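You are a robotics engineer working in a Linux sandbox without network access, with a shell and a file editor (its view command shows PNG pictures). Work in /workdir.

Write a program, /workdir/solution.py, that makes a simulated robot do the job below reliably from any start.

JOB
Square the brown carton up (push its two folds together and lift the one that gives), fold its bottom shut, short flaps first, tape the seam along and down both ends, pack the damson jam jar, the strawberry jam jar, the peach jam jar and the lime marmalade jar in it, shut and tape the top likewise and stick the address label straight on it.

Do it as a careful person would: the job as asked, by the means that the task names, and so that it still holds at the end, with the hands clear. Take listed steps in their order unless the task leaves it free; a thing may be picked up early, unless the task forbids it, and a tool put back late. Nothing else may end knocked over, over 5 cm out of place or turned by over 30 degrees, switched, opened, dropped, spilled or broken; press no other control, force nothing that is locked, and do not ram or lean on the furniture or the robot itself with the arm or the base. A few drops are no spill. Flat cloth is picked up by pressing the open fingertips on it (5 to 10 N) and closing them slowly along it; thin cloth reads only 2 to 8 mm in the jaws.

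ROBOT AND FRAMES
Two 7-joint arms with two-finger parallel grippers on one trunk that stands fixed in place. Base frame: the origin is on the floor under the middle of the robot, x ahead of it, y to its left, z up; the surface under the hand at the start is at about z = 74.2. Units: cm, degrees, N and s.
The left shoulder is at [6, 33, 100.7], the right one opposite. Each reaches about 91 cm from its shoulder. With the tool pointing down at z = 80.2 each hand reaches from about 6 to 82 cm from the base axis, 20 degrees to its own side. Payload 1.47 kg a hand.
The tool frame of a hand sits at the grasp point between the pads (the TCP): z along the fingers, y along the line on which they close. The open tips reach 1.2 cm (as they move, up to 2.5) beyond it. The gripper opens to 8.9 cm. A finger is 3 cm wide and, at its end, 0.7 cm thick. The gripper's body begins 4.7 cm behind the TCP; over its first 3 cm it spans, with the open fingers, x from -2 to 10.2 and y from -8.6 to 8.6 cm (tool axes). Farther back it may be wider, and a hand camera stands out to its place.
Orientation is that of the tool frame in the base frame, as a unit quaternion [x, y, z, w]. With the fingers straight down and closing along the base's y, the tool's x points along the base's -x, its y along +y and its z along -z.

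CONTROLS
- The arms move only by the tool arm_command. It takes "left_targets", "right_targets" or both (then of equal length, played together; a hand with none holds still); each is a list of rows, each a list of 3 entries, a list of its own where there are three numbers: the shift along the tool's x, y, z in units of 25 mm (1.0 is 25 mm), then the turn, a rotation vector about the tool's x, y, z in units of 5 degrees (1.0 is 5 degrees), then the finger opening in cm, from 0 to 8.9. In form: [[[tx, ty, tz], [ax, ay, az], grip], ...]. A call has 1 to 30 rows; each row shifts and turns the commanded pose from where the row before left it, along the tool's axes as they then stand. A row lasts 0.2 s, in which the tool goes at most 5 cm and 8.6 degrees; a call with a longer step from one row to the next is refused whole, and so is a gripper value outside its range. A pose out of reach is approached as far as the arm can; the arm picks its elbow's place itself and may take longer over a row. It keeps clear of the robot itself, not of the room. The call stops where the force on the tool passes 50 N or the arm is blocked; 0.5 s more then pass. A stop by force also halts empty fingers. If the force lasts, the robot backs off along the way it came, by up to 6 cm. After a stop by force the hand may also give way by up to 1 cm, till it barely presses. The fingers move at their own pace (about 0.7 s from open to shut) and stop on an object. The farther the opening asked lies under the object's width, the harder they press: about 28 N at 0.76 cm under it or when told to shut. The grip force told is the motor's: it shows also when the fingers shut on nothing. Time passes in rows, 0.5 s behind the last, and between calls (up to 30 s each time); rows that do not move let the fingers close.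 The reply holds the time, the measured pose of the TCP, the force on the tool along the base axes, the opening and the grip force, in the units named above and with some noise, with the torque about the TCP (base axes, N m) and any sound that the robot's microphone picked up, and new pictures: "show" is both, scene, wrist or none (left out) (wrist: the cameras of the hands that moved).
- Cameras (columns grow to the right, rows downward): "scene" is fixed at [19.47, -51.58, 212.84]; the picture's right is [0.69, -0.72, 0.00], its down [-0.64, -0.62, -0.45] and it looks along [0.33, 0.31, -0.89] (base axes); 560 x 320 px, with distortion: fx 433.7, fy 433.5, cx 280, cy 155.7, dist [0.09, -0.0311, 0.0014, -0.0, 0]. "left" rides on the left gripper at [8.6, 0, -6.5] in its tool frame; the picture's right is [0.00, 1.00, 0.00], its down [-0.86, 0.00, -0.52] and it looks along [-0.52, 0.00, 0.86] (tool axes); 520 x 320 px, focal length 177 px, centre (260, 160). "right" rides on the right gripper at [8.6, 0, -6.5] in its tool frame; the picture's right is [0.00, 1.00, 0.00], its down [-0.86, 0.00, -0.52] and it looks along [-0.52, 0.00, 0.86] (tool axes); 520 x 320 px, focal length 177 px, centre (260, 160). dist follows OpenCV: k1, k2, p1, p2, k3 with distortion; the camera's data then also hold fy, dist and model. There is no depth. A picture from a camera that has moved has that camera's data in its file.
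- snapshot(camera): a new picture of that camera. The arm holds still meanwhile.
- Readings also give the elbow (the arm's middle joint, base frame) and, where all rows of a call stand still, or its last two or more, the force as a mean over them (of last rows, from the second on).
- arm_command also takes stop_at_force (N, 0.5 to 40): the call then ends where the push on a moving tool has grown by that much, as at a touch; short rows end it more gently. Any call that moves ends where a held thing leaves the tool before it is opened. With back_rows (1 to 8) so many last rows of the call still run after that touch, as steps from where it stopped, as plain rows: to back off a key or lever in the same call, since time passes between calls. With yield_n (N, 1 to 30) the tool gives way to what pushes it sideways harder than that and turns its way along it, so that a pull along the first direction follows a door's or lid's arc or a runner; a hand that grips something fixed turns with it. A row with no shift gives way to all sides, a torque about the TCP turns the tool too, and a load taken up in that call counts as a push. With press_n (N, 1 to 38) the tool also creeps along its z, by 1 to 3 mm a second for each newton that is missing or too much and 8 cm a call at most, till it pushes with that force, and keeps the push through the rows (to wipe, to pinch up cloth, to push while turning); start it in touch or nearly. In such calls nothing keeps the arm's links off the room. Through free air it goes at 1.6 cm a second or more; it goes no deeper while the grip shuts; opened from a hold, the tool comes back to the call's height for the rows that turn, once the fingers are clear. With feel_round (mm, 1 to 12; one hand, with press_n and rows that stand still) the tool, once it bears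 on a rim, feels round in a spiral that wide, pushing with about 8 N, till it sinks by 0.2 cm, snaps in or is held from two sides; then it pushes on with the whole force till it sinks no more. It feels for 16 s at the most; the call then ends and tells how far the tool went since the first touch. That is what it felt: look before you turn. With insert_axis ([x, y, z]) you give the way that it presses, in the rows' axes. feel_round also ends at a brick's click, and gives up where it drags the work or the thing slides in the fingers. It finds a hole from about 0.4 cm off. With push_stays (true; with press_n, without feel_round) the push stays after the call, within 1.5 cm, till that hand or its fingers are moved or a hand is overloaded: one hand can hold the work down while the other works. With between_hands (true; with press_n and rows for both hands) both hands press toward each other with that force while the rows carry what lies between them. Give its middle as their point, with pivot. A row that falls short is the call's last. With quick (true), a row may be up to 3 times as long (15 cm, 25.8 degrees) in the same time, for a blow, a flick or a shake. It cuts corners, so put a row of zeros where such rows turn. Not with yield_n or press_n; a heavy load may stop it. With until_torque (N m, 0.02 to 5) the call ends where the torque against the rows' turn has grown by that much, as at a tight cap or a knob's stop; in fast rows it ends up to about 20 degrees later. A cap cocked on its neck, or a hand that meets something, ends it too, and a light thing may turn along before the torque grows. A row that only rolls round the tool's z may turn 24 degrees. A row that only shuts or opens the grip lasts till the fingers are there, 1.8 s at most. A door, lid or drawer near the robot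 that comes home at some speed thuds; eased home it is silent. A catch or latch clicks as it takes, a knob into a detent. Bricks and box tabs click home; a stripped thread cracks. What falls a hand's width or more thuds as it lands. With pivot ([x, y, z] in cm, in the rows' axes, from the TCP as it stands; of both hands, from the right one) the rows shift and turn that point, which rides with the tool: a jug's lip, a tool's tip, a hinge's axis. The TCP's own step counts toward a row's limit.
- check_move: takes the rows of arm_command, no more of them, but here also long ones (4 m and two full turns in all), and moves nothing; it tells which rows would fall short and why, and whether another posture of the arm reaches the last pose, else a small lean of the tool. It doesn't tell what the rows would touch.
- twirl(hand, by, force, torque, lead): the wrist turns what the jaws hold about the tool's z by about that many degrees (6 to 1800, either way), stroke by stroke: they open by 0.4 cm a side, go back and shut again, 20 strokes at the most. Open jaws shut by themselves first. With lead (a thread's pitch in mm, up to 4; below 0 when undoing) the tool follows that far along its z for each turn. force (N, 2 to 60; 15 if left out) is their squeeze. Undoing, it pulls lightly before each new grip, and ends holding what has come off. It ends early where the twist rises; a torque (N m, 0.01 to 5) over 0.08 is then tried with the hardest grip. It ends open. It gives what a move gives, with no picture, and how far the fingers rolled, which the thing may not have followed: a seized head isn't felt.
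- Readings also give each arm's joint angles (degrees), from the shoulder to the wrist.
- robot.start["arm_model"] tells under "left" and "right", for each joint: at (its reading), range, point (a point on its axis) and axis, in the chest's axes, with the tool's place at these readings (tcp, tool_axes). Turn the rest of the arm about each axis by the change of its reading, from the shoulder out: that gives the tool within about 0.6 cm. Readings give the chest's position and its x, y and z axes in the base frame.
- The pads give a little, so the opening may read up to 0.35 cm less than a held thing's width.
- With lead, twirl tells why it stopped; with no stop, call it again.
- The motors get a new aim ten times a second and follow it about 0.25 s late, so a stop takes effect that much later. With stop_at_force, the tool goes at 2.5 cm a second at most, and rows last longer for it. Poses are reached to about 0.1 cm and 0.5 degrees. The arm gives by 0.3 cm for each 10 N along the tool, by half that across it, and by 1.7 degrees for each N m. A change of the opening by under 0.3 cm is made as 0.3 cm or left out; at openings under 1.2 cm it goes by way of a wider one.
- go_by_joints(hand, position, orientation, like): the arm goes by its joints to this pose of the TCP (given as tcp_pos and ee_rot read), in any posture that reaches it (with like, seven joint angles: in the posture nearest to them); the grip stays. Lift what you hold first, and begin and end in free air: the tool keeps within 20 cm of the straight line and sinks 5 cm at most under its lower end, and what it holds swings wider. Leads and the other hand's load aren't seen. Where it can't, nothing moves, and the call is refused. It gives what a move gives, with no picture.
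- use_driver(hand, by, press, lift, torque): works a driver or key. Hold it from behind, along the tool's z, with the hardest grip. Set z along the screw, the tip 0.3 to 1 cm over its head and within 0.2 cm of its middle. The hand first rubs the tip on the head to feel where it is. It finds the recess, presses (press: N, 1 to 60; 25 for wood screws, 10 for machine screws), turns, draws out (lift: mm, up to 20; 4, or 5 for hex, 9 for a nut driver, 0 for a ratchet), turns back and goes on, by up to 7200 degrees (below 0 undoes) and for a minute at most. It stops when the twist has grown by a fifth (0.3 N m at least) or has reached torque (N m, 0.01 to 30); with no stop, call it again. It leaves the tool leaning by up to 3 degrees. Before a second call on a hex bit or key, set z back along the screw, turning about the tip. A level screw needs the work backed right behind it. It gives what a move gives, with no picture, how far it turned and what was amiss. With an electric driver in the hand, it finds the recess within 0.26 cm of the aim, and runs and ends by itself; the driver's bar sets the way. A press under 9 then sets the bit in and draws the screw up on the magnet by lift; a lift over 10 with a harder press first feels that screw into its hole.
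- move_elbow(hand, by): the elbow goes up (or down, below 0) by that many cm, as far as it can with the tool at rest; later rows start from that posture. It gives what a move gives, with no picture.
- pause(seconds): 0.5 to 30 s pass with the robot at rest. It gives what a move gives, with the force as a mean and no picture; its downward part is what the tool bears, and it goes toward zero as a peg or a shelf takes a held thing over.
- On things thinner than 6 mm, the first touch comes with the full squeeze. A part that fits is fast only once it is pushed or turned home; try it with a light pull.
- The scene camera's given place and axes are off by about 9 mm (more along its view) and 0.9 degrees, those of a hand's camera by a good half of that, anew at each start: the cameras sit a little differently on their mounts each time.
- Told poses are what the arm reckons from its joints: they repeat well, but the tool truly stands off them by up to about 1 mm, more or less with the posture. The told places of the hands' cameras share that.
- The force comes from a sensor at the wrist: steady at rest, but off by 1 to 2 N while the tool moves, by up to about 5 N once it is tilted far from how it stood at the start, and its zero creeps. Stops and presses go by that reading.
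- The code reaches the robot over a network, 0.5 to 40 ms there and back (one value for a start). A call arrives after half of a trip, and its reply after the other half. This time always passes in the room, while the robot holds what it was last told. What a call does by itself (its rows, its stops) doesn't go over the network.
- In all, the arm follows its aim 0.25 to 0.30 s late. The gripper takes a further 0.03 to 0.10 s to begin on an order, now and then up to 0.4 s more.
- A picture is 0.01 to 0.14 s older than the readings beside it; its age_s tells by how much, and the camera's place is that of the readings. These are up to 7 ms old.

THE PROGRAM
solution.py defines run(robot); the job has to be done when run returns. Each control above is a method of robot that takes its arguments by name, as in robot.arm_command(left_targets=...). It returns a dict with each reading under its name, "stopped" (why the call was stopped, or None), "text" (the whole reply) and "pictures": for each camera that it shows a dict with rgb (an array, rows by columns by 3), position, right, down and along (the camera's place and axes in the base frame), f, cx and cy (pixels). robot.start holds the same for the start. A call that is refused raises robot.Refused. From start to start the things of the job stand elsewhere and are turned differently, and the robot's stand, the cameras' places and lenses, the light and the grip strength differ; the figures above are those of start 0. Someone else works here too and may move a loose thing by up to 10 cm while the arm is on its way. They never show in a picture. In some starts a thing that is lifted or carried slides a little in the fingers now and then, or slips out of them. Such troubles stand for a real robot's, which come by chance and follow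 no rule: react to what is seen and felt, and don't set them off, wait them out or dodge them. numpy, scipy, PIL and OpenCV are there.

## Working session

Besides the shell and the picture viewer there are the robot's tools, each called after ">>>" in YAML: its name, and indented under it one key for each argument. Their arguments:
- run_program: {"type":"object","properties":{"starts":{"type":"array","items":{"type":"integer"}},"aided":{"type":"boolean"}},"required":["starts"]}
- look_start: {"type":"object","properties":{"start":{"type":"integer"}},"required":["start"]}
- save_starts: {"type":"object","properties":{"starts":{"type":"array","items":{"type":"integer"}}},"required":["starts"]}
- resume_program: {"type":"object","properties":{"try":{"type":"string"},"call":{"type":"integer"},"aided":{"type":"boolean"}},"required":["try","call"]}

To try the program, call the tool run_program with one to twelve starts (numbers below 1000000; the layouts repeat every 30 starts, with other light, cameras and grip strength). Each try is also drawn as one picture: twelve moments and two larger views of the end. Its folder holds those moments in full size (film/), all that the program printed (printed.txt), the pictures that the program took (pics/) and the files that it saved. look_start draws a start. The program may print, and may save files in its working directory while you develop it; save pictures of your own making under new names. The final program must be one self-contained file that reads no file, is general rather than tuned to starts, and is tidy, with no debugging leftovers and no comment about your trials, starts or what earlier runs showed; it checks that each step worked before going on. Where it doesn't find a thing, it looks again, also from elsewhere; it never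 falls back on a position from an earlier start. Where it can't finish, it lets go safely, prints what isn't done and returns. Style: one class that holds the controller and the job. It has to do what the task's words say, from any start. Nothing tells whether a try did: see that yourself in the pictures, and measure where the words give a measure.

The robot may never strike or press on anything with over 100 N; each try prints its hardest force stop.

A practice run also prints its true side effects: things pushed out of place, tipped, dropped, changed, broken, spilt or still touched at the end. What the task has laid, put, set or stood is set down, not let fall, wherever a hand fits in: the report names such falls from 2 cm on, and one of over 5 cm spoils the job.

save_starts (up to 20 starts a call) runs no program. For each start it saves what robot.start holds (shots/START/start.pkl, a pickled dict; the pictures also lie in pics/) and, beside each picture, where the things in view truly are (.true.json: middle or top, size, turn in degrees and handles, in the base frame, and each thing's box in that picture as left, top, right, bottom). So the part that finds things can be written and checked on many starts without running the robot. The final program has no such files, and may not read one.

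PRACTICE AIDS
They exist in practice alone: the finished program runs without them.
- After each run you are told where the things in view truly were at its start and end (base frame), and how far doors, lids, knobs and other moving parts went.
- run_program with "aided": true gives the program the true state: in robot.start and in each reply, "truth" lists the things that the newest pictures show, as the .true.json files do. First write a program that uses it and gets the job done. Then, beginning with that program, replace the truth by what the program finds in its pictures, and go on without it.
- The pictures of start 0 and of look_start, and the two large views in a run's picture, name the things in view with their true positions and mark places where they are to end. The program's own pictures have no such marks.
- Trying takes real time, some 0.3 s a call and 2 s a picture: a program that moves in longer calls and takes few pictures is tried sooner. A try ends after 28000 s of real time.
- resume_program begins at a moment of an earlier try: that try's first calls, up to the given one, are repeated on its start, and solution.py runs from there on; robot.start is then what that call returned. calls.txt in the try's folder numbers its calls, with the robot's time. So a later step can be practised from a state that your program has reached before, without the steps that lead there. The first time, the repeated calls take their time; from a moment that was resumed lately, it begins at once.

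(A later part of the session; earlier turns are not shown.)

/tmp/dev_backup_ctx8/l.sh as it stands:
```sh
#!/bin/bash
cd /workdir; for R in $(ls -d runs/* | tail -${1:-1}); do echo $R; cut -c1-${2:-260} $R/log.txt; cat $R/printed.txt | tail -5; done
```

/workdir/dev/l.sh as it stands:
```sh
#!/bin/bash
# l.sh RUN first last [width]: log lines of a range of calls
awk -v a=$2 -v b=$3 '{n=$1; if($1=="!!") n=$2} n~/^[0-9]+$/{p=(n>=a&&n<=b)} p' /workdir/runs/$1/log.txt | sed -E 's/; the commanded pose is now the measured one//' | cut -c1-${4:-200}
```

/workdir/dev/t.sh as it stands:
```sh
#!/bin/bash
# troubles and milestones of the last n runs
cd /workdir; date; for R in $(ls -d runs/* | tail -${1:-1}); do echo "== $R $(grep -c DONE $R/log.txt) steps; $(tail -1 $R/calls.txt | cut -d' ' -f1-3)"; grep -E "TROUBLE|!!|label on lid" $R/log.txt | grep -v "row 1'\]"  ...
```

>>> run_program:
  starts: [240,242,244,246,247,248,250,251,252,256]
  aided: true

```text
start 240: the program ran to its end; ended at 1323 s after 762 calls; force stops 0; side effects: none; picture: runs/088_start240/film.png
truly, at the start (base frame, cm): brown carton middle [60.0, -11.0, 74.4], turned -90.0 degrees; damson jam jar middle [53.1, 16.0, 77.1], turned -117.0 degrees; brown carton inside top [56.0, -11.0, 81.5], turned -90.0 degrees; strawberry jam jar middle [47.0, 5.7, 77.2], turned 133.0 degrees; peach jam jar middle [49.5, 25.4, 77.1], turned 138.0 degrees; lime marmalade jar middle [63.3, 19.9, 77.1], turned 174.0 degrees; address label middle [71.0, 13.0, 81.5], turned -90.0 degrees; brown carton left bottom flap middle [52.3, -8.0, 75.0], turned to 0.0 degrees (shut 90.0, open 0.0); brown carton front bottom flap middle [51.9, -11.0, 74.4], turned to 0.0 degrees (shut 90.0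, open 0.0); brown carton back bottom flap middle [51.9, -25.0, 75.3], turned to 0.0 degrees (shut 90.0, open 0.0); label feeder middle [73.6, 13.0, 77.7], turned -90.0 degrees; brown carton left wall middle [60.0, -8.0, 75.0], turned to 2.0 degrees (shut 90.0, open 0.0); brown carton back wall middle [60.0, -25.0, 75.3], turned to 178.0 degrees (shut 90.0, open 0.0)
truly, at the end (base frame, cm): brown carton middle [64.9, -12.0, 78.9], turned -39.0 degrees; address label middle [60.4, -17.8, 83.7], turned -128.0 degrees; brown carton back top flap middle [58.4, -20.6, 83.5], turned to 90.0 degrees (shut 90.0, open 0.0); brown carton back wall middle [56.2, -23.4, 78.9], turned to 91.6 degrees (shut 90.0, open 0.0); brown carton left top flap middle [55.5, -13.5, 83.1], turned to 89.7 degrees (shut 90.0, open 0.0); brown carton front top flap middle [62.7, -14.8, 83.5], turned to 90.0 degrees (shut 90.0, open 0.0); brown carton left wall middle [52.6, -11.3, 78.9], turned to 88.4 degrees (shut 90.0, open 0.0); red tape gun middle [64.0, -48.8, 76.9], turned 4.0 degrees
truly, parts that move: brown carton left bottom flap turns from 90 (shut) to 0 (open) degrees: 0 at the start, 0 to 101.5 on the way, 89.7 at the end; brown carton front bottom flap turns from 90 (shut) to 0 (open) degrees: 0 at the start, -0.7 to 90.3 on the way, 90 at the end; brown carton back bottom flap turns from 90 (shut) to 0 (open) degrees: 0 at the start, -3.7 to 90.3 on the way, 90 at the end; brown carton left wall turns from 90 (shut) to 0 (open) degrees: 2 at the start, 2 to 135 on the way, 88.4 at the end; brown carton back wall turns from 90 (shut) to 0 (open) degrees: 178 at the start, 45 to 178 on the way, 91.6 at the end; brown carton back top flap turns from 90 (shut) to 0 (open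) degrees: 0 at the start, -60.8 to 90.3 on the way, 90 at the end; brown carton front top flap turns from 90 (shut) to 0 (open) degrees: 0 at the start, -62.3 to 90.3 on the way, 90 at the end; brown carton left top flap turns from 90 (shut) to 0 (open) degrees: 0 at the start, -2.8 to 90 on the way, 89.7 at the end

start 242: the program ran to its end; ended at 1129 s after 614 calls; force stops 0; side effects: none; picture: runs/088_start242/film.png
truly, at the start (base frame, cm): damson jam jar middle [56.5, 10.7, 77.1], turned 14.0 degrees; brown carton inside top [64.8, -12.7, 81.5], turned -97.0 degrees; strawberry jam jar middle [57.6, 2.0, 77.1], turned -173.0 degrees; peach jam jar middle [63.5, 21.5, 77.1], turned 78.0 degrees; lime marmalade jar middle [64.8, 1.8, 77.1], turned 9.0 degrees; address label middle [76.0, 8.0, 81.5], turned -90.0 degrees; brown carton front bottom flap middle [60.7, -12.2, 74.4], turned to 0.0 degrees (shut 90.0, open 0.0); brown carton left bottom flap middle [61.4, -9.3, 75.0], turned to 0.0 degrees (shut 90.0, open 0.0); brown carton back bottom flap middle [59.1, -26.1, 75.3], turned to 0.0 degrees (shut 90.0, open 0.0); brown carton left wall middle [69.1, -10.2, 75.0], turned to 2.0 degrees (shut 90.0, open 0.0); brown carton back wall middle [67.2, -27.1, 75.3], turned to 178.0 degrees (shut 90.0, open 0.0); label feeder middle [78.6, 8.0, 77.7], turned -90.0 degrees; brown carton left top flap middle [76.8, -11.1, 75.0], turned to 0.0 degrees (shut 90.0, open 0.0); brown carton front top flap middle [76.8, -14.1, 74.4], turned to 0.0 degrees (shut 90.0, open 0.0)
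truly, at the end (base frame, cm): brown carton middle [66.3, -15.1, 78.9], turned -42.0 degrees; address label middle [61.3, -20.3, 83.7], turned -132.0 degrees; brown carton back top flap middle [59.2, -23.2, 83.5], turned to 90.0 degrees (shut 90.0, open 0.0); brown carton back wall middle [56.8, -25.9, 78.9], turned to 90.5 degrees (shut 90.0, open 0.0); brown carton left top flap middle [56.6, -16.1, 83.1], turned to 89.7 degrees (shut 90.0, open 0.0); brown carton right top flap middle [66.5, -24.9, 83.1], turned to 89.7 degrees (shut 90.0, open 0.0); brown carton front top flap middle [63.9, -17.7, 83.5], turned to 90.0 degrees (shut 90.0, open 0.0); brown carton left wall middle [53.9, -13.7, 78.9], turned to 89.5 degrees (shut 90.0, open 0.0)
truly, parts that move: brown carton front bottom flap turns from 90 (shut) to 0 (open) degrees: 0 at the start, 0 to 90.3 on the way, 90 at the end; brown carton left bottom flap turns from 90 (shut) to 0 (open) degrees: 0 at the start, 0 to 101.5 on the way, 89.7 at the end; brown carton back bottom flap turns from 90 (shut) to 0 (open) degrees: 0 at the start, 0 to 90.3 on the way, 90 at the end; brown carton left wall turns from 90 (shut) to 0 (open) degrees: 2 at the start, 2 to 135 on the way, 89.5 at the end; brown carton back wall turns from 90 (shut) to 0 (open) degrees: 178 at the start, 45 to 178 on the way, 90.5 at the end; brown carton left top flap turns from 90 (shut) to 0 (open) degrees: 0 at the start, -3.3 to 90 on the way, 89.7 at the end; brown carton front top flap turns from 90 (shut) to 0 (open) degrees: 0 at the start, -62.7 to 90.3 on the way, 90 at the end; brown carton back top flap turns from 90 (shut) to 0 (open) degrees: 0 at the start, -61.2 to 90.3 on the way, 90 at the end

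start 244: the program ran to its end; ended at 654 s after 358 calls; force stops 0; side effects: none; picture: runs/088_start244/film.png
truly, at the start (base frame, cm): brown carton middle [65.1, -14.0, 74.4], turned -75.0 degrees; damson jam jar middle [53.7, 23.4, 77.1], turned 154.0 degrees; brown carton inside top [61.3, -15.1, 81.5], turned -75.0 degrees; strawberry jam jar middle [52.5, 13.9, 77.1], turned -89.0 degrees; peach jam jar middle [61.1, 10.5, 77.1], turned 37.0 degrees; lime marmalade jar middle [66.8, 24.0, 77.1], turned 21.0 degrees; address label middle [71.0, 13.0, 81.5], turned -90.0 degrees; brown carton left bottom flap middle [56.8, -13.1, 75.0], turned to 0.0 degrees (shut 90.0, open 0.0); brown carton front bottom flap middle [57.2, -16.1, 74.4], turned to 0.0 degrees (shut 90.0, open 0.0); brown carton back bottom flap middle [60.9, -29.6, 75.3], turned to 0.0 degrees (shut 90.0, open 0.0); brown carton left wall middle [64.3, -11.1, 75.0], turned to 2.0 degrees (shut 90.0, open 0.0); brown carton back wall middle [68.7, -27.5, 75.3], turned to 178.0 degrees (shut 90.0, open 0.0); label feeder middle [73.6, 13.0, 77.7], turned -90.0 degrees; brown carton left top flap middle [71.8, -9.1, 75.0], turned to 0.0 degrees (shut 90.0, open 0.0)
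truly, at the end (base frame, cm): brown carton middle [65.9, -12.5, 78.9], turned -39.0 degrees; damson jam jar middle [47.7, 20.9, 77.1], turned 156.0 degrees; brown carton inside top [61.4, -18.1, 75.0], turned -39.0 degrees; strawberry jam jar middle [52.5, 13.9, 77.1], turned -89.0 degrees; peach jam jar middle [61.1, 10.5, 77.1], turned 37.0 degrees; lime marmalade jar middle [66.8, 24.0, 77.1], turned 21.0 degrees; address label middle [71.0, 13.0, 81.5], turned -90.0 degrees; brown carton back top flap middle [55.9, -25.5, 86.5], turned to -33.7 degrees (shut 90.0, open 0.0); brown carton left top flap middle [53.5, -11.8, 86.7], turned to 0.0 degrees (shut 90.0, open 0.0); brown carton right top flap middle [69.5, -24.5, 86.7], turned to -0.0 degrees (shut 90.0, open 0.0); brown carton back wall middle [57.1, -23.9, 79.0], turned to 91.4 degrees (shut 90.0, open 0.0); brown carton front top flap middle [66.9, -11.2, 86.7], turned to -27.3 degrees (shut 90.0, open 0.0); brown carton left wall middle [53.5, -11.9, 79.0], turned to 88.6 degrees (shut 90.0, open 0.0); brown carton right wall middle [69.4, -24.6, 79.0], turned to 88.6 degrees (shut 90.0, open 0.0); brown carton back bottom flap middle [59.4, -21.1, 74.4], turned to 89.9 degrees (shut 90.0, open 0.0); red tape gun middle [63.9, -51.2, 76.9], turned 6.0 degrees
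truly, parts that move: brown carton left bottom flap turns from 90 (shut) to 0 (open) degrees: 0 at the start, 0 to 103.1 on the way, 89.7 at the end; brown carton front bottom flap turns from 90 (shut) to 0 (open) degrees: 0 at the start, -0.1 to 90.3 on the way, 90 at the end; brown carton back bottom flap turns from 90 (shut) to 0 (open) degrees: 0 at the start, -0.1 to 90.3 on the way, 89.9 at the end; brown carton left wall turns from 90 (shut) to 0 (open) degrees: 2 at the start, 2 to 135 on the way, 88.6 at the end; brown carton back wall turns from 90 (shut) to 0 (open) degrees: 178 at the start, 45 to 178 on the way, 91.4 at the end; brown carton left top flap turns from 90 (shut) to 0 (open) degrees: 0 at the start, 0 to 0 on the way, 0 at the end; brown carton front top flap turns from 90 (shut) to 0 (open) degrees: 0 at the start, -62.9 to 0.9 on the way, -27.3 at the end; brown carton back top flap turns from 90 (shut) to 0 (open) degrees: 0 at the start, -60.9 to 1.6 on the way, -33.7 at the end
Stopped because a hand could not reach its place. Not done: packing the damson jam jar, packing the strawberry jam jar, packing the peach jam jar, packing the lime marmalade jar, shutting and taping its top, sticking the label on.

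start 246: the program ran to its end; ended at 1111 s after 592 calls; force stops 0; side effects: none; picture: runs/088_start246/film.png
truly, at the start (base frame, cm): brown carton middle [60.0, -6.0, 74.4], turned -90.0 degrees; damson jam jar middle [49.4, 29.7, 77.1], turned -132.0 degrees; brown carton inside top [56.0, -6.0, 81.5], turned -90.0 degrees; strawberry jam jar middle [58.9, 31.1, 77.1], turned -117.0 degrees; peach jam jar middle [49.3, 10.7, 77.2], turned 39.0 degrees; lime marmalade jar middle [59.0, 13.5, 77.1], turned -90.0 degrees; address label middle [71.0, 18.0, 81.5], turned -90.0 degrees; brown carton back bottom flap middle [51.9, -20.0, 75.3], turned to 0.0 degrees (shut 90.0, open 0.0); brown carton front bottom flap middle [51.9, -6.0, 74.4], turned to 0.0 degrees (shut 90.0, open 0.0); brown carton left bottom flap middle [52.3, -3.0, 75.0], turned to 0.0 degrees (shut 90.0, open 0.0); brown carton back wall middle [60.0, -20.0, 75.3], turned to 178.0 degrees (shut 90.0, open 0.0); brown carton left wall middle [60.0, -3.0, 75.0], turned to 2.0 degrees (shut 90.0, open 0.0); brown carton back top flap middle [68.1, -20.0, 75.3], turned to 0.0 degrees (shut 90.0, open 0.0); brown carton front top flap middle [68.1, -6.0, 74.4], turned to 0.0 degrees (shut 90.0, open 0.0); brown carton left top flap middle [67.7, -3.0, 75.0], turned to 0.0 degrees (shut 90.0, open 0.0); red tape gun middle [63.4, -43.3, 76.9], turned 5.0 degrees
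truly, at the end (base frame, cm): brown carton middle [65.0, -11.2, 78.9], turned -37.0 degrees; address label middle [60.6, -16.9, 83.7], turned -127.0 degrees; brown carton back top flap middle [58.7, -19.9, 83.5], turned to 90.0 degrees (shut 90.0, open 0.0); brown carton back wall middle [56.6, -22.8, 78.9], turned to 90.7 degrees (shut 90.0, open 0.0); brown carton left top flap middle [55.5, -13.0, 83.1], turned to 89.7 degrees (shut 90.0, open 0.0); brown carton right top flap middle [66.1, -20.9, 83.1], turned to 89.7 degrees (shut 90.0, open 0.0); brown carton front top flap middle [62.9, -14.0, 83.5], turned to 90.0 degrees (shut 90.0, open 0.0); red tape gun middle [63.7, -43.4, 76.9], turned 4.0 degrees; brown carton left wall middle [52.6, -10.9, 78.9], turned to 89.3 degrees (shut 90.0, open 0.0)
truly, parts that move: brown carton back bottom flap turns from 90 (shut) to 0 (open) degrees: 0 at the start, 0 to 90.3 on the way, 90 at the end; brown carton front bottom flap turns from 90 (shut) to 0 (open) degrees: 0 at the start, 0 to 90.3 on the way, 90 at the end; brown carton left bottom flap turns from 90 (shut) to 0 (open) degrees: 0 at the start, 0 to 103.3 on the way, 89.7 at the end; brown carton back wall turns from 90 (shut) to 0 (open) degrees: 178 at the start, 45.5 to 178 on the way, 90.7 at the end; brown carton left wall turns from 90 (shut) to 0 (open) degrees: 2 at the start, 2 to 134.5 on the way, 89.3 at the end; brown carton back top flap turns from 90 (shut) to 0 (open) degrees: 0 at the start, -60 to 90.3 on the way, 90 at the end; brown carton front top flap turns from 90 (shut) to 0 (open) degrees: 0 at the start, -62.4 to 90.3 on the way, 90 at the end; brown carton left top flap turns from 90 (shut) to 0 (open) degrees: 0 at the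 start, -2.2 to 91.6 on the way, 89.7 at the end

start 247: the program ran to its end; ended at 1106 s after 586 calls; force stops 0; side effects: none; picture: runs/088_start247/film.png
truly, at the start (base frame, cm): damson jam jar middle [64.0, 18.1, 77.1], turned -179.0 degrees; brown carton inside top [66.9, -14.3, 81.5], turned -107.0 degrees; strawberry jam jar middle [57.2, 6.8, 77.1], turned 48.0 degrees; peach jam jar middle [67.0, 11.0, 77.1], turned 84.0 degrees; lime marmalade jar middle [67.4, 3.1, 77.1], turned 130.0 degrees; address label middle [76.0, 8.0, 81.5], turned -90.0 degrees; brown carton back bottom flap middle [58.8, -26.4, 75.3], turned to 0.0 degrees (shut 90.0, open 0.0); brown carton right bottom flap middle [58.3, -29.4, 74.6], turned to -0.0 degrees (shut 90.0, open 0.0); brown carton front bottom flap middle [62.9, -13.1, 74.4], turned to 0.0 degrees (shut 90.0, open 0.0); brown carton left bottom flap middle [64.2, -10.3, 75.0], turned to 0.0 degrees (shut 90.0, open 0.0); brown carton back wall middle [66.6, -28.8, 75.3], turned to 178.0 degrees (shut 90.0, open 0.0)
truly, at the end (base frame, cm): brown carton middle [64.5, -14.9, 78.9], turned -41.0 degrees; address label middle [59.4, -20.1, 83.7], turned -131.0 degrees; brown carton back top flap middle [57.6, -23.2, 83.5], turned to 90.0 degrees (shut 90.0, open 0.0); brown carton back wall middle [55.2, -25.9, 78.9], turned to 91.1 degrees (shut 90.0, open 0.0); brown carton left top flap middle [54.9, -16.0, 83.1], turned to 89.7 degrees (shut 90.0, open 0.0); brown carton right top flap middle [64.8, -24.8, 83.1], turned to 89.7 degrees (shut 90.0, open 0.0); brown carton front top flap middle [62.2, -17.6, 83.5], turned to 90.0 degrees (shut 90.0, open 0.0); brown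 carton left wall middle [52.2, -13.7, 78.9], turned to 88.9 degrees (shut 90.0, open 0.0); brown carton right wall middle [67.5, -27.1, 78.9], turned to 88.9 degrees (shut 90.0, open 0.0)
truly, parts that move: brown carton back bottom flap turns from 90 (shut) to 0 (open) degrees: 0 at the start, 0 to 90.3 on the way, 90 at the end; brown carton right bottom flap turns from 90 (shut) to 0 (open) degrees: -0 at the start, -0 to 105.6 on the way, 89.7 at the end; brown carton front bottom flap turns from 90 (shut) to 0 (open) degrees: 0 at the start, -0.1 to 90.3 on the way, 90 at the end; brown carton left bottom flap turns from 90 (shut) to 0 (open) degrees: 0 at the start, 0 to 101.5 on the way, 89.7 at the end; brown carton back wall turns from 90 (shut) to 0 (open) degrees: 178 at the start, 45 to 178 on the way, 91.1 at the end; brown carton left wall turns from 90 (shut) to 0 (open) degrees: 2 at the start, 2 to 135 on the way, 88.9 at the end; brown carton back top flap turns from 90 (shut) to 0 (open) degrees: 0 at the start, -60.4 to 90.3 on the way, 90 at the end; brown carton left top flap turns from 90 (shut) to 0 (open) degrees: 0 at the start, -2.9 to 90 on the way, 89.7 at the end

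start 248: the program ran to its end; ended at 1127 s after 608 calls; force stops 0; side effects: none; picture: runs/088_start248/film.png
truly, at the start (base frame, cm): brown carton middle [59.7, -20.6, 74.4], turned -71.0 degrees; damson jam jar middle [48.3, 15.8, 77.1], turned 20.0 degrees; brown carton inside top [55.9, -21.9, 81.5], turned -71.0 degrees; strawberry jam jar middle [52.7, 3.6, 77.1], turned 143.0 degrees; peach jam jar middle [73.2, 13.3, 77.1], turned -105.0 degrees; lime marmalade jar middle [58.5, 16.5, 77.1], turned 144.0 degrees; address label middle [69.2, 2.4, 81.5], turned -89.0 degrees; brown carton left bottom flap middle [51.4, -20.3, 75.0], turned to 0.0 degrees (shut 90.0, open 0.0); brown carton front bottom flap middle [52.0, -23.2, 74.4], turned to 0.0 degrees (shut 90.0, open 0.0); brown carton left wall middle [58.7, -17.7, 75.0], turned to 2.0 degrees (shut 90.0, open 0.0); brown carton back bottom flap middle [56.5, -36.5, 75.3], turned to 0.0 degrees (shut 90.0, open 0.0); brown carton left top flap middle [66.0, -15.2, 75.0], turned to 0.0 degrees (shut 90.0, open 0.0); brown carton back wall middle [64.2, -33.8, 75.3], turned to 178.0 degrees (shut 90.0, open 0.0); brown carton front top flap middle [67.4, -17.9, 74.4], turned to 0.0 degrees (shut 90.0, open 0.0); brown carton back top flap middle [71.9, -31.2, 75.3], turned to 0.0 degrees (shut 90.0, open 0.0)
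truly, at the end (base frame, cm): brown carton middle [65.0, -14.6, 78.9], turned -40.0 degrees; address label middle [60.2, -19.8, 83.7], turned -130.0 degrees; brown carton back top flap middle [58.2, -23.0, 83.5], turned to 90.0 degrees (shut 90.0, open 0.0); brown carton back wall middle [55.9, -25.7, 78.9], turned to 91.0 degrees (shut 90.0, open 0.0); brown carton left top flap middle [55.4, -15.8, 83.1], turned to 89.7 degrees (shut 90.0, open 0.0); brown carton right top flap middle [65.5, -24.4, 83.1], turned to 89.7 degrees (shut 90.0, open 0.0); brown carton front top flap middle [62.7, -17.3, 83.5], turned to 90.0 degrees (shut 90.0, open 0.0); brown carton left wall middle [52.7, -13.6, 78.9], turned to 89.0 degrees (shut 90.0, open 0.0)
truly, parts that move: brown carton left bottom flap turns from 90 (shut) to 0 (open) degrees: 0 at the start, 0 to 102.1 on the way, 89.7 at the end; brown carton front bottom flap turns from 90 (shut) to 0 (open) degrees: 0 at the start, 0 to 90.3 on the way, 90 at the end; brown carton left wall turns from 90 (shut) to 0 (open) degrees: 2 at the start, 2 to 135 on the way, 89 at the end; brown carton back bottom flap turns from 90 (shut) to 0 (open) degrees: 0 at the start, 0 to 90.4 on the way, 90 at the end; brown carton left top flap turns from 90 (shut) to 0 (open) degrees: 0 at the start, -2.9 to 90 on the way, 89.7 at the end; brown carton back wall turns from 90 (shut) to 0 (open) degrees: 178 at the start, 45 to 178 on the way, 91 at the end; brown carton front top flap turns from 90 (shut) to 0 (open) degrees: 0 at the start, -62.7 to 90.4 on the way, 90 at the end; brown carton back top flap turns from 90 (shut) to 0 (open) degrees: 0 at the start, -60.9 to 90.3 on the way, 90 at the end

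start 250: the program ran to its end; ended at 1137 s after 600 calls; force stops 0; side effects: none; picture: runs/088_start250/film.png
truly, at the start (base frame, cm): brown carton middle [66.4, -3.6, 74.4], turned -79.0 degrees; damson jam jar middle [54.2, 20.0, 77.1], turned -176.0 degrees; brown carton inside top [62.5, -4.3, 81.5], turned -79.0 degrees; strawberry jam jar middle [63.7, 22.5, 77.1], turned 74.0 degrees; peach jam jar middle [63.7, 14.3, 77.1], turned -64.0 degrees; lime marmalade jar middle [71.6, 29.2, 77.1], turned -92.0 degrees; address label middle [74.9, 17.6, 81.5], turned -87.0 degrees; brown carton back bottom flap middle [61.0, -18.8, 75.3], turned to 0.0 degrees (shut 90.0, open 0.0); brown carton front bottom flap middle [58.4, -5.1, 74.4], turned to 0.0 degrees (shut 90.0, open 0.0); brown carton left bottom flap middle [58.3, -2.0, 75.0], turned to 0.0 degrees (shut 90.0, open 0.0); brown carton back wall middle [69.0, -17.3, 75.3], turned to 178.0 degrees (shut 90.0, open 0.0); brown carton left wall middle [65.9, -0.6, 75.0], turned to 2.0 degrees (shut 90.0, open 0.0); label feeder middle [77.5, 17.7, 77.7], turned -87.0 degrees; brown carton back top flap middle [77.0, -15.8, 75.3], turned to 0.0 degrees (shut 90.0, open 0.0); brown carton left top flap middle [73.5, 0.8, 75.0], turned to 0.0 degrees (shut 90.0, open 0.0); brown carton front top flap middle [74.4, -2.1, 74.4], turned to 0.0 degrees (shut 90.0, open 0.0)
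truly, at the end (base frame, cm): brown carton middle [63.7, -10.1, 78.9], turned -36.0 degrees; address label middle [59.5, -16.3, 83.7], turned -125.0 degrees; brown carton back top flap middle [57.7, -19.1, 83.5], turned to 90.0 degrees (shut 90.0, open 0.0); brown carton back wall middle [55.6, -22.0, 78.9], turned to 91.6 degrees (shut 90.0, open 0.0); brown carton left top flap middle [54.3, -12.1, 83.1], turned to 89.7 degrees (shut 90.0, open 0.0); brown carton front top flap middle [61.6, -13.0, 83.5], turned to 90.0 degrees (shut 90.0, open 0.0); brown carton left wall middle [51.4, -10.1, 78.9], turned to 88.4 degrees (shut 90.0, open 0.0)
truly, parts that move: brown carton back bottom flap turns from 90 (shut) to 0 (open) degrees: 0 at the start, 0 to 90.3 on the way, 90 at the end; brown carton front bottom flap turns from 90 (shut) to 0 (open) degrees: 0 at the start, 0 to 90.3 on the way, 90 at the end; brown carton left bottom flap turns from 90 (shut) to 0 (open) degrees: 0 at the start, 0 to 103.5 on the way, 89.7 at the end; brown carton back wall turns from 90 (shut) to 0 (open) degrees: 178 at the start, 45 to 178 on the way, 91.6 at the end; brown carton left wall turns from 90 (shut) to 0 (open) degrees: 2 at the start, 2 to 135 on the way, 88.4 at the end; brown carton back top flap turns from 90 (shut) to 0 (open) degrees: 0 at the start, -60.3 to 90.3 on the way, 90 at the end; brown carton left top flap turns from 90 (shut) to 0 (open) degrees: 0 at the start, -2.8 to 90 on the way, 89.7 at the end; brown carton front top flap turns from 90 (shut) to 0 (open) degrees: 0 at the start, -63.2 to 90.3 on the way, 90 at the end

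start 251: the program ran to its end; ended at 1125 s after 592 calls; force stops 0; side effects: none; picture: runs/088_start251/film.png
truly, at the start (base frame, cm): damson jam jar middle [58.6, -0.4, 77.1], turned 26.0 degrees; brown carton inside top [65.5, -24.9, 81.5], turned -77.0 degrees; strawberry jam jar middle [60.3, 17.1, 77.1], turned 13.0 degrees; peach jam jar middle [71.0, 18.0, 77.1], turned -95.0 degrees; lime marmalade jar middle [58.6, 8.1, 77.1], turned 110.0 degrees; address label middle [71.2, 2.6, 81.5], turned -87.0 degrees; brown carton left bottom flap middle [61.1, -22.8, 75.0], turned to 0.0 degrees (shut 90.0, open 0.0); brown carton front bottom flap middle [61.4, -25.9, 74.4], turned to 0.0 degrees (shut 90.0, open 0.0); brown carton left wall middle [68.6, -21.1, 75.0], turned to 2.0 degrees (shut 90.0, open 0.0); brown carton back bottom flap middle [64.6, -39.5, 75.3], turned to 0.0 degrees (shut 90.0, open 0.0)
truly, at the end (base frame, cm): brown carton middle [68.2, -15.4, 78.9], turned -43.0 degrees; address label middle [63.1, -20.7, 83.7], turned -133.0 degrees; brown carton back top flap middle [60.9, -23.3, 83.5], turned to 90.0 degrees (shut 90.0, open 0.0); brown carton back wall middle [58.4, -25.9, 78.9], turned to 90.4 degrees (shut 90.0, open 0.0); brown carton left top flap middle [58.5, -16.1, 83.1], turned to 89.7 degrees (shut 90.0, open 0.0); brown carton right top flap middle [68.1, -25.2, 83.1], turned to 89.7 degrees (shut 90.0, open 0.0); brown carton front top flap middle [65.8, -18.0, 83.5], turned to 90.0 degrees (shut 90.0, open 0.0); brown carton left wall middle [55.9, -13.7, 78.9], turned to 89.6 degrees (shut 90.0, open 0.0)
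truly, parts that move: brown carton left bottom flap turns from 90 (shut) to 0 (open) degrees: 0 at the start, 0 to 101.8 on the way, 89.7 at the end; brown carton front bottom flap turns from 90 (shut) to 0 (open) degrees: 0 at the start, -0.3 to 90.3 on the way, 90 at the end; brown carton left wall turns from 90 (shut) to 0 (open) degrees: 2 at the start, 2 to 135 on the way, 89.6 at the end; brown carton back bottom flap turns from 90 (shut) to 0 (open) degrees: 0 at the start, -0.6 to 90.3 on the way, 90 at the end; brown carton left top flap turns from 90 (shut) to 0 (open) degrees: 0 at the start, -3.3 to 90 on the way, 89.7 at the end; brown carton front top flap turns from 90 (shut) to 0 (open) degrees: 0 at the start, -62.9 to 90.3 on the way, 90 at the end; brown carton back wall turns from 90 (shut) to 0 (open) degrees: 178 at the start, 45 to 178 on the way, 90.4 at the end; brown carton back top flap turns from 90 (shut) to 0 (open) degrees: 0 at the start, -57.3 to 90.3 on the way, 90 at the end

start 252: the program ran to its end; ended at 1103 s after 590 calls; force stops 0; side effects: none; picture: runs/088_start252/film.png
truly, at the start (base frame, cm): brown carton middle [60.9, -15.5, 74.4], turned -66.0 degrees; damson jam jar middle [54.4, 24.7, 77.1], turned -80.0 degrees; brown carton inside top [57.3, -17.1, 81.5], turned -66.0 degrees; strawberry jam jar middle [55.7, 6.3, 77.1], turned 39.0 degrees; peach jam jar middle [66.1, 25.8, 77.1], turned 80.0 degrees; lime marmalade jar middle [58.2, 15.3, 77.1], turned -108.0 degrees; address label middle [74.0, 12.6, 81.5], turned -83.0 degrees; brown carton left bottom flap middle [52.6, -15.9, 75.0], turned to 0.0 degrees (shut 90.0, open 0.0); brown carton front bottom flap middle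 [53.5, -18.8, 74.4], turned to 0.0 degrees (shut 90.0, open 0.0); brown carton left wall middle [59.7, -12.7, 75.0], turned to 2.0 degrees (shut 90.0, open 0.0); brown carton back bottom flap middle [59.2, -31.5, 75.3], turned to 0.0 degrees (shut 90.0, open 0.0); brown carton back wall middle [66.6, -28.2, 75.3], turned to 178.0 degrees (shut 90.0, open 0.0); brown carton left top flap middle [66.7, -9.5, 75.0], turned to 0.0 degrees (shut 90.0, open 0.0); brown carton front top flap middle [68.3, -12.1, 74.4], turned to 0.0 degrees (shut 90.0, open 0.0); brown carton back top flap middle [74.0, -24.9, 75.3], turned to 0.0 degrees (shut 90.0, open 0.0); label feeder middle [76.6, 12.9, 77.7], turned -83.0 degrees
truly, at the end (base frame, cm): brown carton middle [64.4, -12.4, 78.9], turned -39.0 degrees; address label middle [59.7, -17.9, 83.7], turned -129.0 degrees; brown carton back top flap middle [57.7, -20.8, 83.5], turned to 90.0 degrees (shut 90.0, open 0.0); brown carton back wall middle [55.4, -23.6, 78.9], turned to 90.5 degrees (shut 90.0, open 0.0); brown carton left top flap middle [54.8, -13.8, 83.1], turned to 89.7 degrees (shut 90.0, open 0.0); brown carton front top flap middle [62.2, -15.1, 83.5], turned to 90.0 degrees (shut 90.0, open 0.0); brown carton left wall middle [52.0, -11.6, 78.9], turned to 89.5 degrees (shut 90.0, open 0.0)
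truly, parts that move: brown carton left bottom flap turns from 90 (shut) to 0 (open) degrees: 0 at the start, 0 to 101 on the way, 89.7 at the end; brown carton front bottom flap turns from 90 (shut) to 0 (open) degrees: 0 at the start, -0.1 to 90.3 on the way, 90 at the end; brown carton left wall turns from 90 (shut) to 0 (open) degrees: 2 at the start, 2 to 135 on the way, 89.5 at the end; brown carton back bottom flap turns from 90 (shut) to 0 (open) degrees: 0 at the start, 0 to 90.3 on the way, 90 at the end; brown carton back wall turns from 90 (shut) to 0 (open) degrees: 178 at the start, 45 to 178 on the way, 90.5 at the end; brown carton left top flap turns from 90 (shut) to 0 (open) degrees: 0 at the start, -2.9 to 90 on the way, 89.7 at the end; brown carton front top flap turns from 90 (shut) to 0 (open) degrees: 0 at the start, -62.2 to 90.3 on the way, 90 at the end; brown carton back top flap turns from 90 (shut) to 0 (open) degrees: 0 at the start, -60.7 to 90.3 on the way, 90 at the end

start 256: the program ran to its end; ended at 1094 s after 582 calls; force stops 0; side effects: none; picture: runs/088_start256/film.png
truly, at the start (base frame, cm): damson jam jar middle [53.1, 16.0, 77.1], turned -105.0 degrees; brown carton inside top [57.6, -20.1, 81.5], turned -90.0 degrees; strawberry jam jar middle [52.6, 4.3, 77.1], turned 130.0 degrees; peach jam jar middle [65.0, 18.1, 77.1], turned 14.0 degrees; lime marmalade jar middle [63.2, 5.2, 77.1], turned 116.0 degrees; address label middle [75.2, 8.2, 81.5], turned -85.0 degrees; brown carton left bottom flap middle [53.8, -17.0, 75.0], turned to 0.0 degrees (shut 90.0, open 0.0); brown carton front bottom flap middle [53.4, -20.0, 74.4], turned to 0.0 degrees (shut 90.0, open 0.0);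 brown carton back bottom flap middle [53.3, -34.0, 75.3], turned to 0.0 degrees (shut 90.0, open 0.0); brown carton left wall middle [61.6, -17.1, 75.0], turned to 2.0 degrees (shut 90.0, open 0.0); brown carton back wall middle [61.5, -34.1, 75.3], turned to 178.0 degrees (shut 90.0, open 0.0); brown carton left top flap middle [69.3, -17.1, 75.0], turned to 0.0 degrees (shut 90.0, open 0.0); brown carton front top flap middle [69.7, -20.2, 74.4], turned to 0.0 degrees (shut 90.0, open 0.0); brown carton back top flap middle [69.6, -34.1, 75.3], turned to 0.0 degrees (shut 90.0, open 0.0)
truly, at the end (base frame, cm): brown carton middle [66.3, -15.3, 78.9], turned -41.0 degrees; address label middle [61.4, -20.7, 83.7], turned -131.0 degrees; brown carton back top flap middle [59.4, -23.6, 83.5], turned to 90.0 degrees (shut 90.0, open 0.0); brown carton back wall middle [57.0, -26.2, 78.9], turned to 91.2 degrees (shut 90.0, open 0.0); brown carton left top flap middle [56.7, -16.3, 83.1], turned to 89.7 degrees (shut 90.0, open 0.0); brown carton right top flap middle [66.6, -25.2, 83.1], turned to 89.7 degrees (shut 90.0, open 0.0); brown carton front top flap middle [63.9, -18.0, 83.5], turned to 90.0 degrees (shut 90.0, open 0.0); brown carton left wall middle [54.0, -14.0, 78.9], turned to 88.8 degrees (shut 90.0, open 0.0)
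truly, parts that move: brown carton left bottom flap turns from 90 (shut) to 0 (open) degrees: 0 at the start, 0 to 102.4 on the way, 89.7 at the end; brown carton front bottom flap turns from 90 (shut) to 0 (open) degrees: 0 at the start, -1 to 90.3 on the way, 90 at the end; brown carton back bottom flap turns from 90 (shut) to 0 (open) degrees: 0 at the start, -0.8 to 90.3 on the way, 90 at the end; brown carton left wall turns from 90 (shut) to 0 (open) degrees: 2 at the start, 2 to 135 on the way, 88.8 at the end; brown carton back wall turns from 90 (shut) to 0 (open) degrees: 178 at the start, 45 to 178 on the way, 91.2 at the end; brown carton left top flap turns from 90 (shut) to 0 (open) degrees: 0 at the start, -3.9 to 90 on the way, 89.7 at the end; brown carton front top flap turns from 90 (shut) to 0 (open) degrees: 0 at the start, -62.3 to 90.3 on the way, 90 at the end; brown carton back top flap turns from 90 (shut) to 0 (open) degrees: 0 at the start, -61.2 to 90.3 on the way, 90 at the end
```

```bash
cd /workdir && dev/t.sh 10 170 8; dev/l.sh 088_start244 305 330 | grep -v '^  *[a-z]*=' | cut -c1-240 | head -24
```

```text
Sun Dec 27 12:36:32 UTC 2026
== runs/088_start240 13 steps; 759 1323.3 s
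  !! 129 stopped in row 7 (right hand): the held thing left the tool [] [[61, 28, -9, 98, 108, -9, -96], [-15, 3, -5, 111, 4, 55, -23]]
129 TROUBLE the tape gun slipped out of the fingers
172 TROUBLE the tape gun hangs askew in the fingers
  !! 175 stopped in row 6 (right hand): the held thing left the tool [] [[62, 28, -10, 98, 108, -8, -95], [-31, 20, 13, 124, 113, 12, -135]]
175 TROUBLE the tape gun slipped out of the fingers
  !! 280 stopped in row 5 (right hand): the held thing left the tool [] [[-7, -29, 1, 118, 0, 90, -6], [-46, 11, 29, 131, 63, 9, -83]]
280 TROUBLE the tape gun slipped out of the fingers
544 TROUBLE the tape gun hangs askew in the fingers
== runs/088_start242 13 steps; 611 1129.3 s
  !! 521 go_by_joints the robot refused a move (it found no way there; nothing moved)
609 label on lid [-0.26 -0.03] -0.79
  (+2 alike)
== runs/088_start244 7 steps; 358 654.3 s
311 TROUBLE the fingers missed the damson jam jar
  !! 324  ['right hand : row 10 (row 10: the arm would meet the other arm; short by 1.9 cm and 1.0 degrees)'] [[-7, -29, 1, 119, 0, 90, -6], [44, 39, 29, 62, -41, 83, 95]
324 TROUBLE a hand could not reach its place
  !! 333  ['right hand : row 10 (row 10: the arm would meet the other arm; short by 1.8 cm and 1.0 degrees)'] [[-7, -29, 1, 119, 0, 90, -6], [45, 39, 28, 63, -40, 82, 95]
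333 TROUBLE a hand could not reach its place
  !! 342  ['right hand : row 10 (row 10: the arm would meet the other arm; short by 1.8 cm and 1.0 degrees)'] [[-7, -29, 1, 119, 0, 90, -6], [45, 39, 28, 63, -39, 82, 95]
342 TROUBLE a hand could not reach its place
  !! 351  ['right hand : row 10 (row 10: the arm would meet the other arm; short by 1.8 cm and 1.0 degrees)'] [[-7, -29, 1, 119, 0, 90, -6], [45, 39, 28, 63, -39, 82, 95]
Stopped because a hand could not reach its place. Not done: packing the damson jam jar, packing the 
== runs/088_start246 13 steps; 589 1111.0 s
  !! 506 go_by_joints the robot refused a move (it found no way there; nothing moved)
587 label on lid [-0.19 -0.1 ] -0.51
  (+2 alike)
== runs/088_start247 13 steps; 583 1106.0 s
  !! 499 go_by_joints the robot refused a move (it found no way there; nothing moved)
581 label on lid [-0.39 -0.13] 0.19
  (+2 alike)
== runs/088_start248 13 steps; 605 1127.1 s
  !! 512 go_by_joints the robot refused a move (it found no way there; nothing moved)
603 label on lid [-0.41  0.06] 0.05
  (+2 alike)
== runs/088_start250 13 steps; 600 1136.9 s
595 label on lid [ 0.12 -0.26] -0.05
== runs/088_start251 13 steps; 589 1125.0 s
  !! 502 go_by_joints the robot refused a move (it found no way there; nothing moved)
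587 label on lid [-0.1  -0.15] -0.29
  (+2 alike)
== runs/088_start252 13 steps; 590 1102.9 s
585 label on lid [-0.08 -0.09] -0.91
== runs/088_start256 13 steps; 582 1094.5 s
577 label on lid [-0.19 -0.14] 0.66
305 carton fit upright [ 61.47 -18.14 -38.36  -0.53   1.43 -32.81 -24.41] 0.94
305 carton fit upright [ 61.4  -18.27 -38.66  -0.97   1.42 -32.26 -26.85] 0.94
305 carton fit upright [ 61.46 -18.22 -38.51  -0.82   1.75 -32.79 -25.59] 0.94
      flaps left top flap=0.0 back top flap=-33.7 front top flap=-27.3 right top flap=-0.0 left bottom flap=89.7 back bottom flap=89.9
      true [61.5,-18.2,79.0] -38.6 wall 88.6
306 DONE opening it wide L[-52.0,27.9,31.5] F[-0.3,-0.4,-0.2] w8.9 [-7,-29,1,119,0,90,-6] R[-5.7,-4.2,31.0] F[0.1,0.5,-0.6] w8.9 [-7,-8,24,106,-1,64,18]
308 fit damson jam jar [53.73 23.48] 0.92
308 fit strawberry jam jar [52.48 13.82] 0.95
308 fit peach jam jar None 0
308 fit lime marmalade jar [66.79 23.98] 0.91
311 TROUBLE the fingers missed the damson jam jar L[-52.0,27.9,31.5] F[-0.4,-0.1,-0.1] w8.9 [-7,-29,1,118,0,90,-6] R[-32.1,28.7,-2.7] F[0.1,0.6,-0.6] w0.0 [26,57,31,75,-31,34,-1]
319 carton fit upright [ 61.42 -18.12 -38.34  -0.23   1.4  -32.85 -24.44] 0.96
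      true [61.5,-18.2,79.0] -38.6 wall 88.6
321 fit damson jam jar [47.71 20.7 ] 0.93
321 fit strawberry jam jar [52.65 13.69] 0.89
321 fit peach jam jar [61.34 10.2 ] 0.84
321 fit lime marmalade jar [66.72 23.78] 0.91
  !! 324  ['right hand out of reach, approached as far as the arm can: row 10 (row 10: the arm would meet the other arm; short by 1.9 cm and 1.0 degrees)'] [[-7, -29, 1, 119, 0, 90, -6], [44, 39, 29, 
324 TROUBLE a hand could not reach its place L[-51.9,27.9,31.5] F[-0.3,-0.1,-0.7] w8.9 [-7,-29,1,119,0,90,-6] R[-36.3,20.0,18.4] F[-0.5,0.2,-1.5] w7.2 [44,39,29,62,-41,83,95]
```

```bash
cd /workdir && grep -E "gun|TROUBLE|!!" runs/088_start240/log.txt | sed -E 's/ L\[[^R]*R\[/ R[/; s/; the commanded pose is now the measured one//' | cut -c1-150 | head -70
```

```text
21 gun fit [ 63.06 -48.52   5.45] 0.88
121 gun fit [ 63.   -48.48   5.27] 0.9
125 gun fit [ 62.9  -48.45   5.07] 0.94
127 at gun R[18.2,-27.3,-10.2] F[-0.0,0.4,0.1] w6.5 [-25,26,6,123,119,15,-140]
  !! 129 stopped in row 7 (right hand): the held thing left the tool [] [[61, 28, -9, 98, 108, -9, -96], [-15, 3, -5, 111, 4, 55, -23]]
129 TROUBLE the tape gun slipped out of the fingers R[15.9,-29.2,10.8] F[0.3,0.2,0.6] w0.0 [-15,3,-5,111,4,55,-23]
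135 gun fit None 0
137 gun fit None 0
139 gun fit [ 53.88 -58.16  19.4 ] 0.88
141 gun fit [ 53.93 -58.01  19.22] 0.86
144 gun fit [ 53.9  -58.07  18.98] 0.95
146 at gun R[17.4,-40.8,-10.2] F[0.1,0.2,0.2] w6.5 [-44,24,2,126,80,35,-133]
148 gun level R[15.4,-42.9,10.9] F[0.6,0.7,-4.1] w2.2 [-33,0,-3,115,6,57,-40]
151 gun down R[18.4,-27.2,-10.2] F[0.9,0.2,-0.4] w2.2 [-34,26,15,122,122,13,-146]
157 gun fit [ 63.03 -48.62   5.  ] 0.9
163 gun fit [ 63.02 -48.65   4.9 ] 0.9
167 gun fit [ 62.97 -48.57   4.83] 0.95
169 at gun R[18.3,-27.4,-10.2] F[0.1,0.3,0.4] w6.4 [-32,26,14,122,118,13,-142]
171 gun level R[16.1,-29.1,10.9] F[0.1,0.2,-4.1] w2.2 [-23,4,2,110,3,56,-22]
172 gun in hand [57.7   0.63 -0.67] 0.98
172 TROUBLE the tape gun hangs askew in the fingers R[16.1,-29.1,10.9] F[0.1,0.2,-4.1] w2.2 [-23,4,2,110,3,56,-22] roller[27.9,-24.6,-7.1]
  !! 175 stopped in row 6 (right hand): the held thing left the tool [] [[62, 28, -10, 98, 108, -8, -95], [-31, 20, 13, 124, 113, 12, -135]]
175 TROUBLE the tape gun slipped out of the fingers R[18.9,-27.0,-6.2] F[0.3,0.3,0.4] w0.0 [-31,20,13,124,113,12,-135]
181 gun fit [ 61.52 -50.73  -3.53] 0.9
185 gun fit [ 61.46 -50.62  -3.68] 0.95
187 at gun R[17.8,-29.8,-10.3] F[0.1,0.6,0.5] w6.5 [-22,24,2,124,133,14,-148]
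189 gun level R[15.3,-31.2,11.0] F[0.4,0.7,-3.9] w2.2 [-26,2,3,113,4,56,-24] roller[27.1,-26.6,-7.0]
192 gun down R[18.5,-27.1,-10.3] F[0.2,1.3,-1.2] w2.2 [-31,26,12,122,120,14,-144]
198 gun fit [ 63.13 -48.61   5.11] 0.9
204 gun fit [ 63.27 -48.7    5.07] 0.9
208 gun fit [ 63.03 -48.66   4.71] 0.94
210 at gun R[18.3,-27.3,-10.2] F[0.3,0.3,0.5] w6.5 [-26,26,7,122,118,15,-140]
212 gun level R[16.0,-29.2,10.9] F[0.1,0.5,-3.8] w2.2 [-15,4,-5,110,4,56,-23] roller[27.8,-24.6,-7.1]
213 gun in hand [47.97  0.26  0.22] 0.98
217 gun in hand [50.03  1.07 -0.45] 0.96
  !! 280 stopped in row 5 (right hand): the held thing left the tool [] [[-7, -29, 1, 118, 0, 90, -6], [-46, 11, 29, 131, 63, 9, -83]]
280 TROUBLE the tape gun slipped out of the fingers R[18.2,-27.5,-0.8] F[0.7,0.1,0.3] w0.0 [-46,11,29,131,63,9,-83]
286 gun fit [ 58.   -51.74  13.51] 0.86
290 gun fit [ 58.03 -51.66  13.9 ] 0.95
292 at gun R[16.6,-32.9,-10.3] F[0.0,0.0,0.3] w6.5 [-34,22,5,128,98,25,-136]
294 gun level R[14.5,-35.1,10.8] F[-0.4,-0.3,-5.4] w2.2 [-26,0,0,116,5,56,-30] roller[28.2,-29.0,-5.5]
297 gun down R[18.4,-27.2,-10.4] F[1.1,0.8,-0.9] w2.2 [-34,26,15,122,122,13,-147]
303 gun fit [ 63.   -48.8    4.29] 0.88
535 gun fit [ 63.03 -48.87   4.53] 0.89
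539 gun fit [ 63.   -48.74   4.49] 0.94
541 at gun R[19.6,-26.1,-3.5] F[0.8,0.1,0.2] w6.5 [-32,26,14,122,120,12,-143]
543 gun level R[17.5,-27.9,17.6] F[0.7,0.7,-4.0] w2.2 [-24,4,3,110,3,56,-22] roller[30.9,-21.1,1.4]
544 gun in hand [57.29  0.62 -0.69] 0.98
544 TROUBLE the tape gun hangs askew in the fingers R[17.5,-27.9,17.6] F[0.7,0.7,-4.0] w2.2 [-24,4,3,110,3,56,-22] roller[29.1,-22.6,-0.2]
548 gun down R[19.9,-25.9,-2.7] F[-4.3,-3.9,22.3] w2.2 [-32,25,13,123,118,13,-141]
554 gun fit [ 63.39 -48.82   4.59] 0.9
560 gun fit [ 63.25 -48.83   4.47] 0.88
564 gun fit [ 63.25 -48.81   4.77] 0.95
566 at gun R[19.9,-26.0,-3.6] F[0.9,0.5,0.0] w6.5 [-33,27,15,121,120,12,-144]
568 gun level R[17.7,-28.0,17.6] F[1.2,0.2,-4.5] w2.2 [-19,5,-1,109,3,57,-23] roller[29.2,-22.8,-0.4]
569 gun in hand [46.45  0.06  0.2 ] 0.98
  !! 570 stopped in row 8 (right hand): the held thing left the tool [] [[22, 41, 37, 109, 50, -31, -58], [-15, 0, 1, 113, 13, 48, 10]]
570 TROUBLE the tape gun slipped out of the fingers R[16.1,-19.6,21.9] F[0.4,0.1,-0.4] w0.0 [-15,0,1,113,13,48,10] thud
575 gun fit [ 52.93 -43.62  -8.73] 0.89
577 gun fit [ 53.07 -43.57  -8.29] 0.9
581 gun fit [ 52.94 -43.56  -8.53] 0.94
583 at gun R[7.7,-27.9,-3.6] F[0.7,0.4,0.3] w6.5 [107,-40,-122,160,22,-48,-46]
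585 gun level R[5.2,-29.8,17.5] F[0.9,-0.0,-4.5] w2.2 [-31,-19,13,134,8,55,-23] roller[18.9,-22.8,3.3]
588 gun down R[20.2,-25.7,-3.5] F[1.2,0.3,-1.1] w2.2 [-42,28,24,120,124,9,-152]
594 gun fit [ 63.6  -48.97   4.65] 0.91
600 gun fit [ 63.61 -48.94   4.7 ] 0.91
604 gun fit [ 63.46 -48.92   4.42] 0.94
606 at gun R[20.1,-26.0,-3.5] F[0.8,0.5,-0.3] w6.5 [-34,27,16,120,119,11,-143]
608 gun level R[17.7,-28.1,17.4] F[0.6,-0.1,-4.5] w2.2 [-19,4,-1,110,4,56,-23] roller[31.4,-21.1,3.3]
609 gun in hand [45.94  0.04  0.05] 0.99
```

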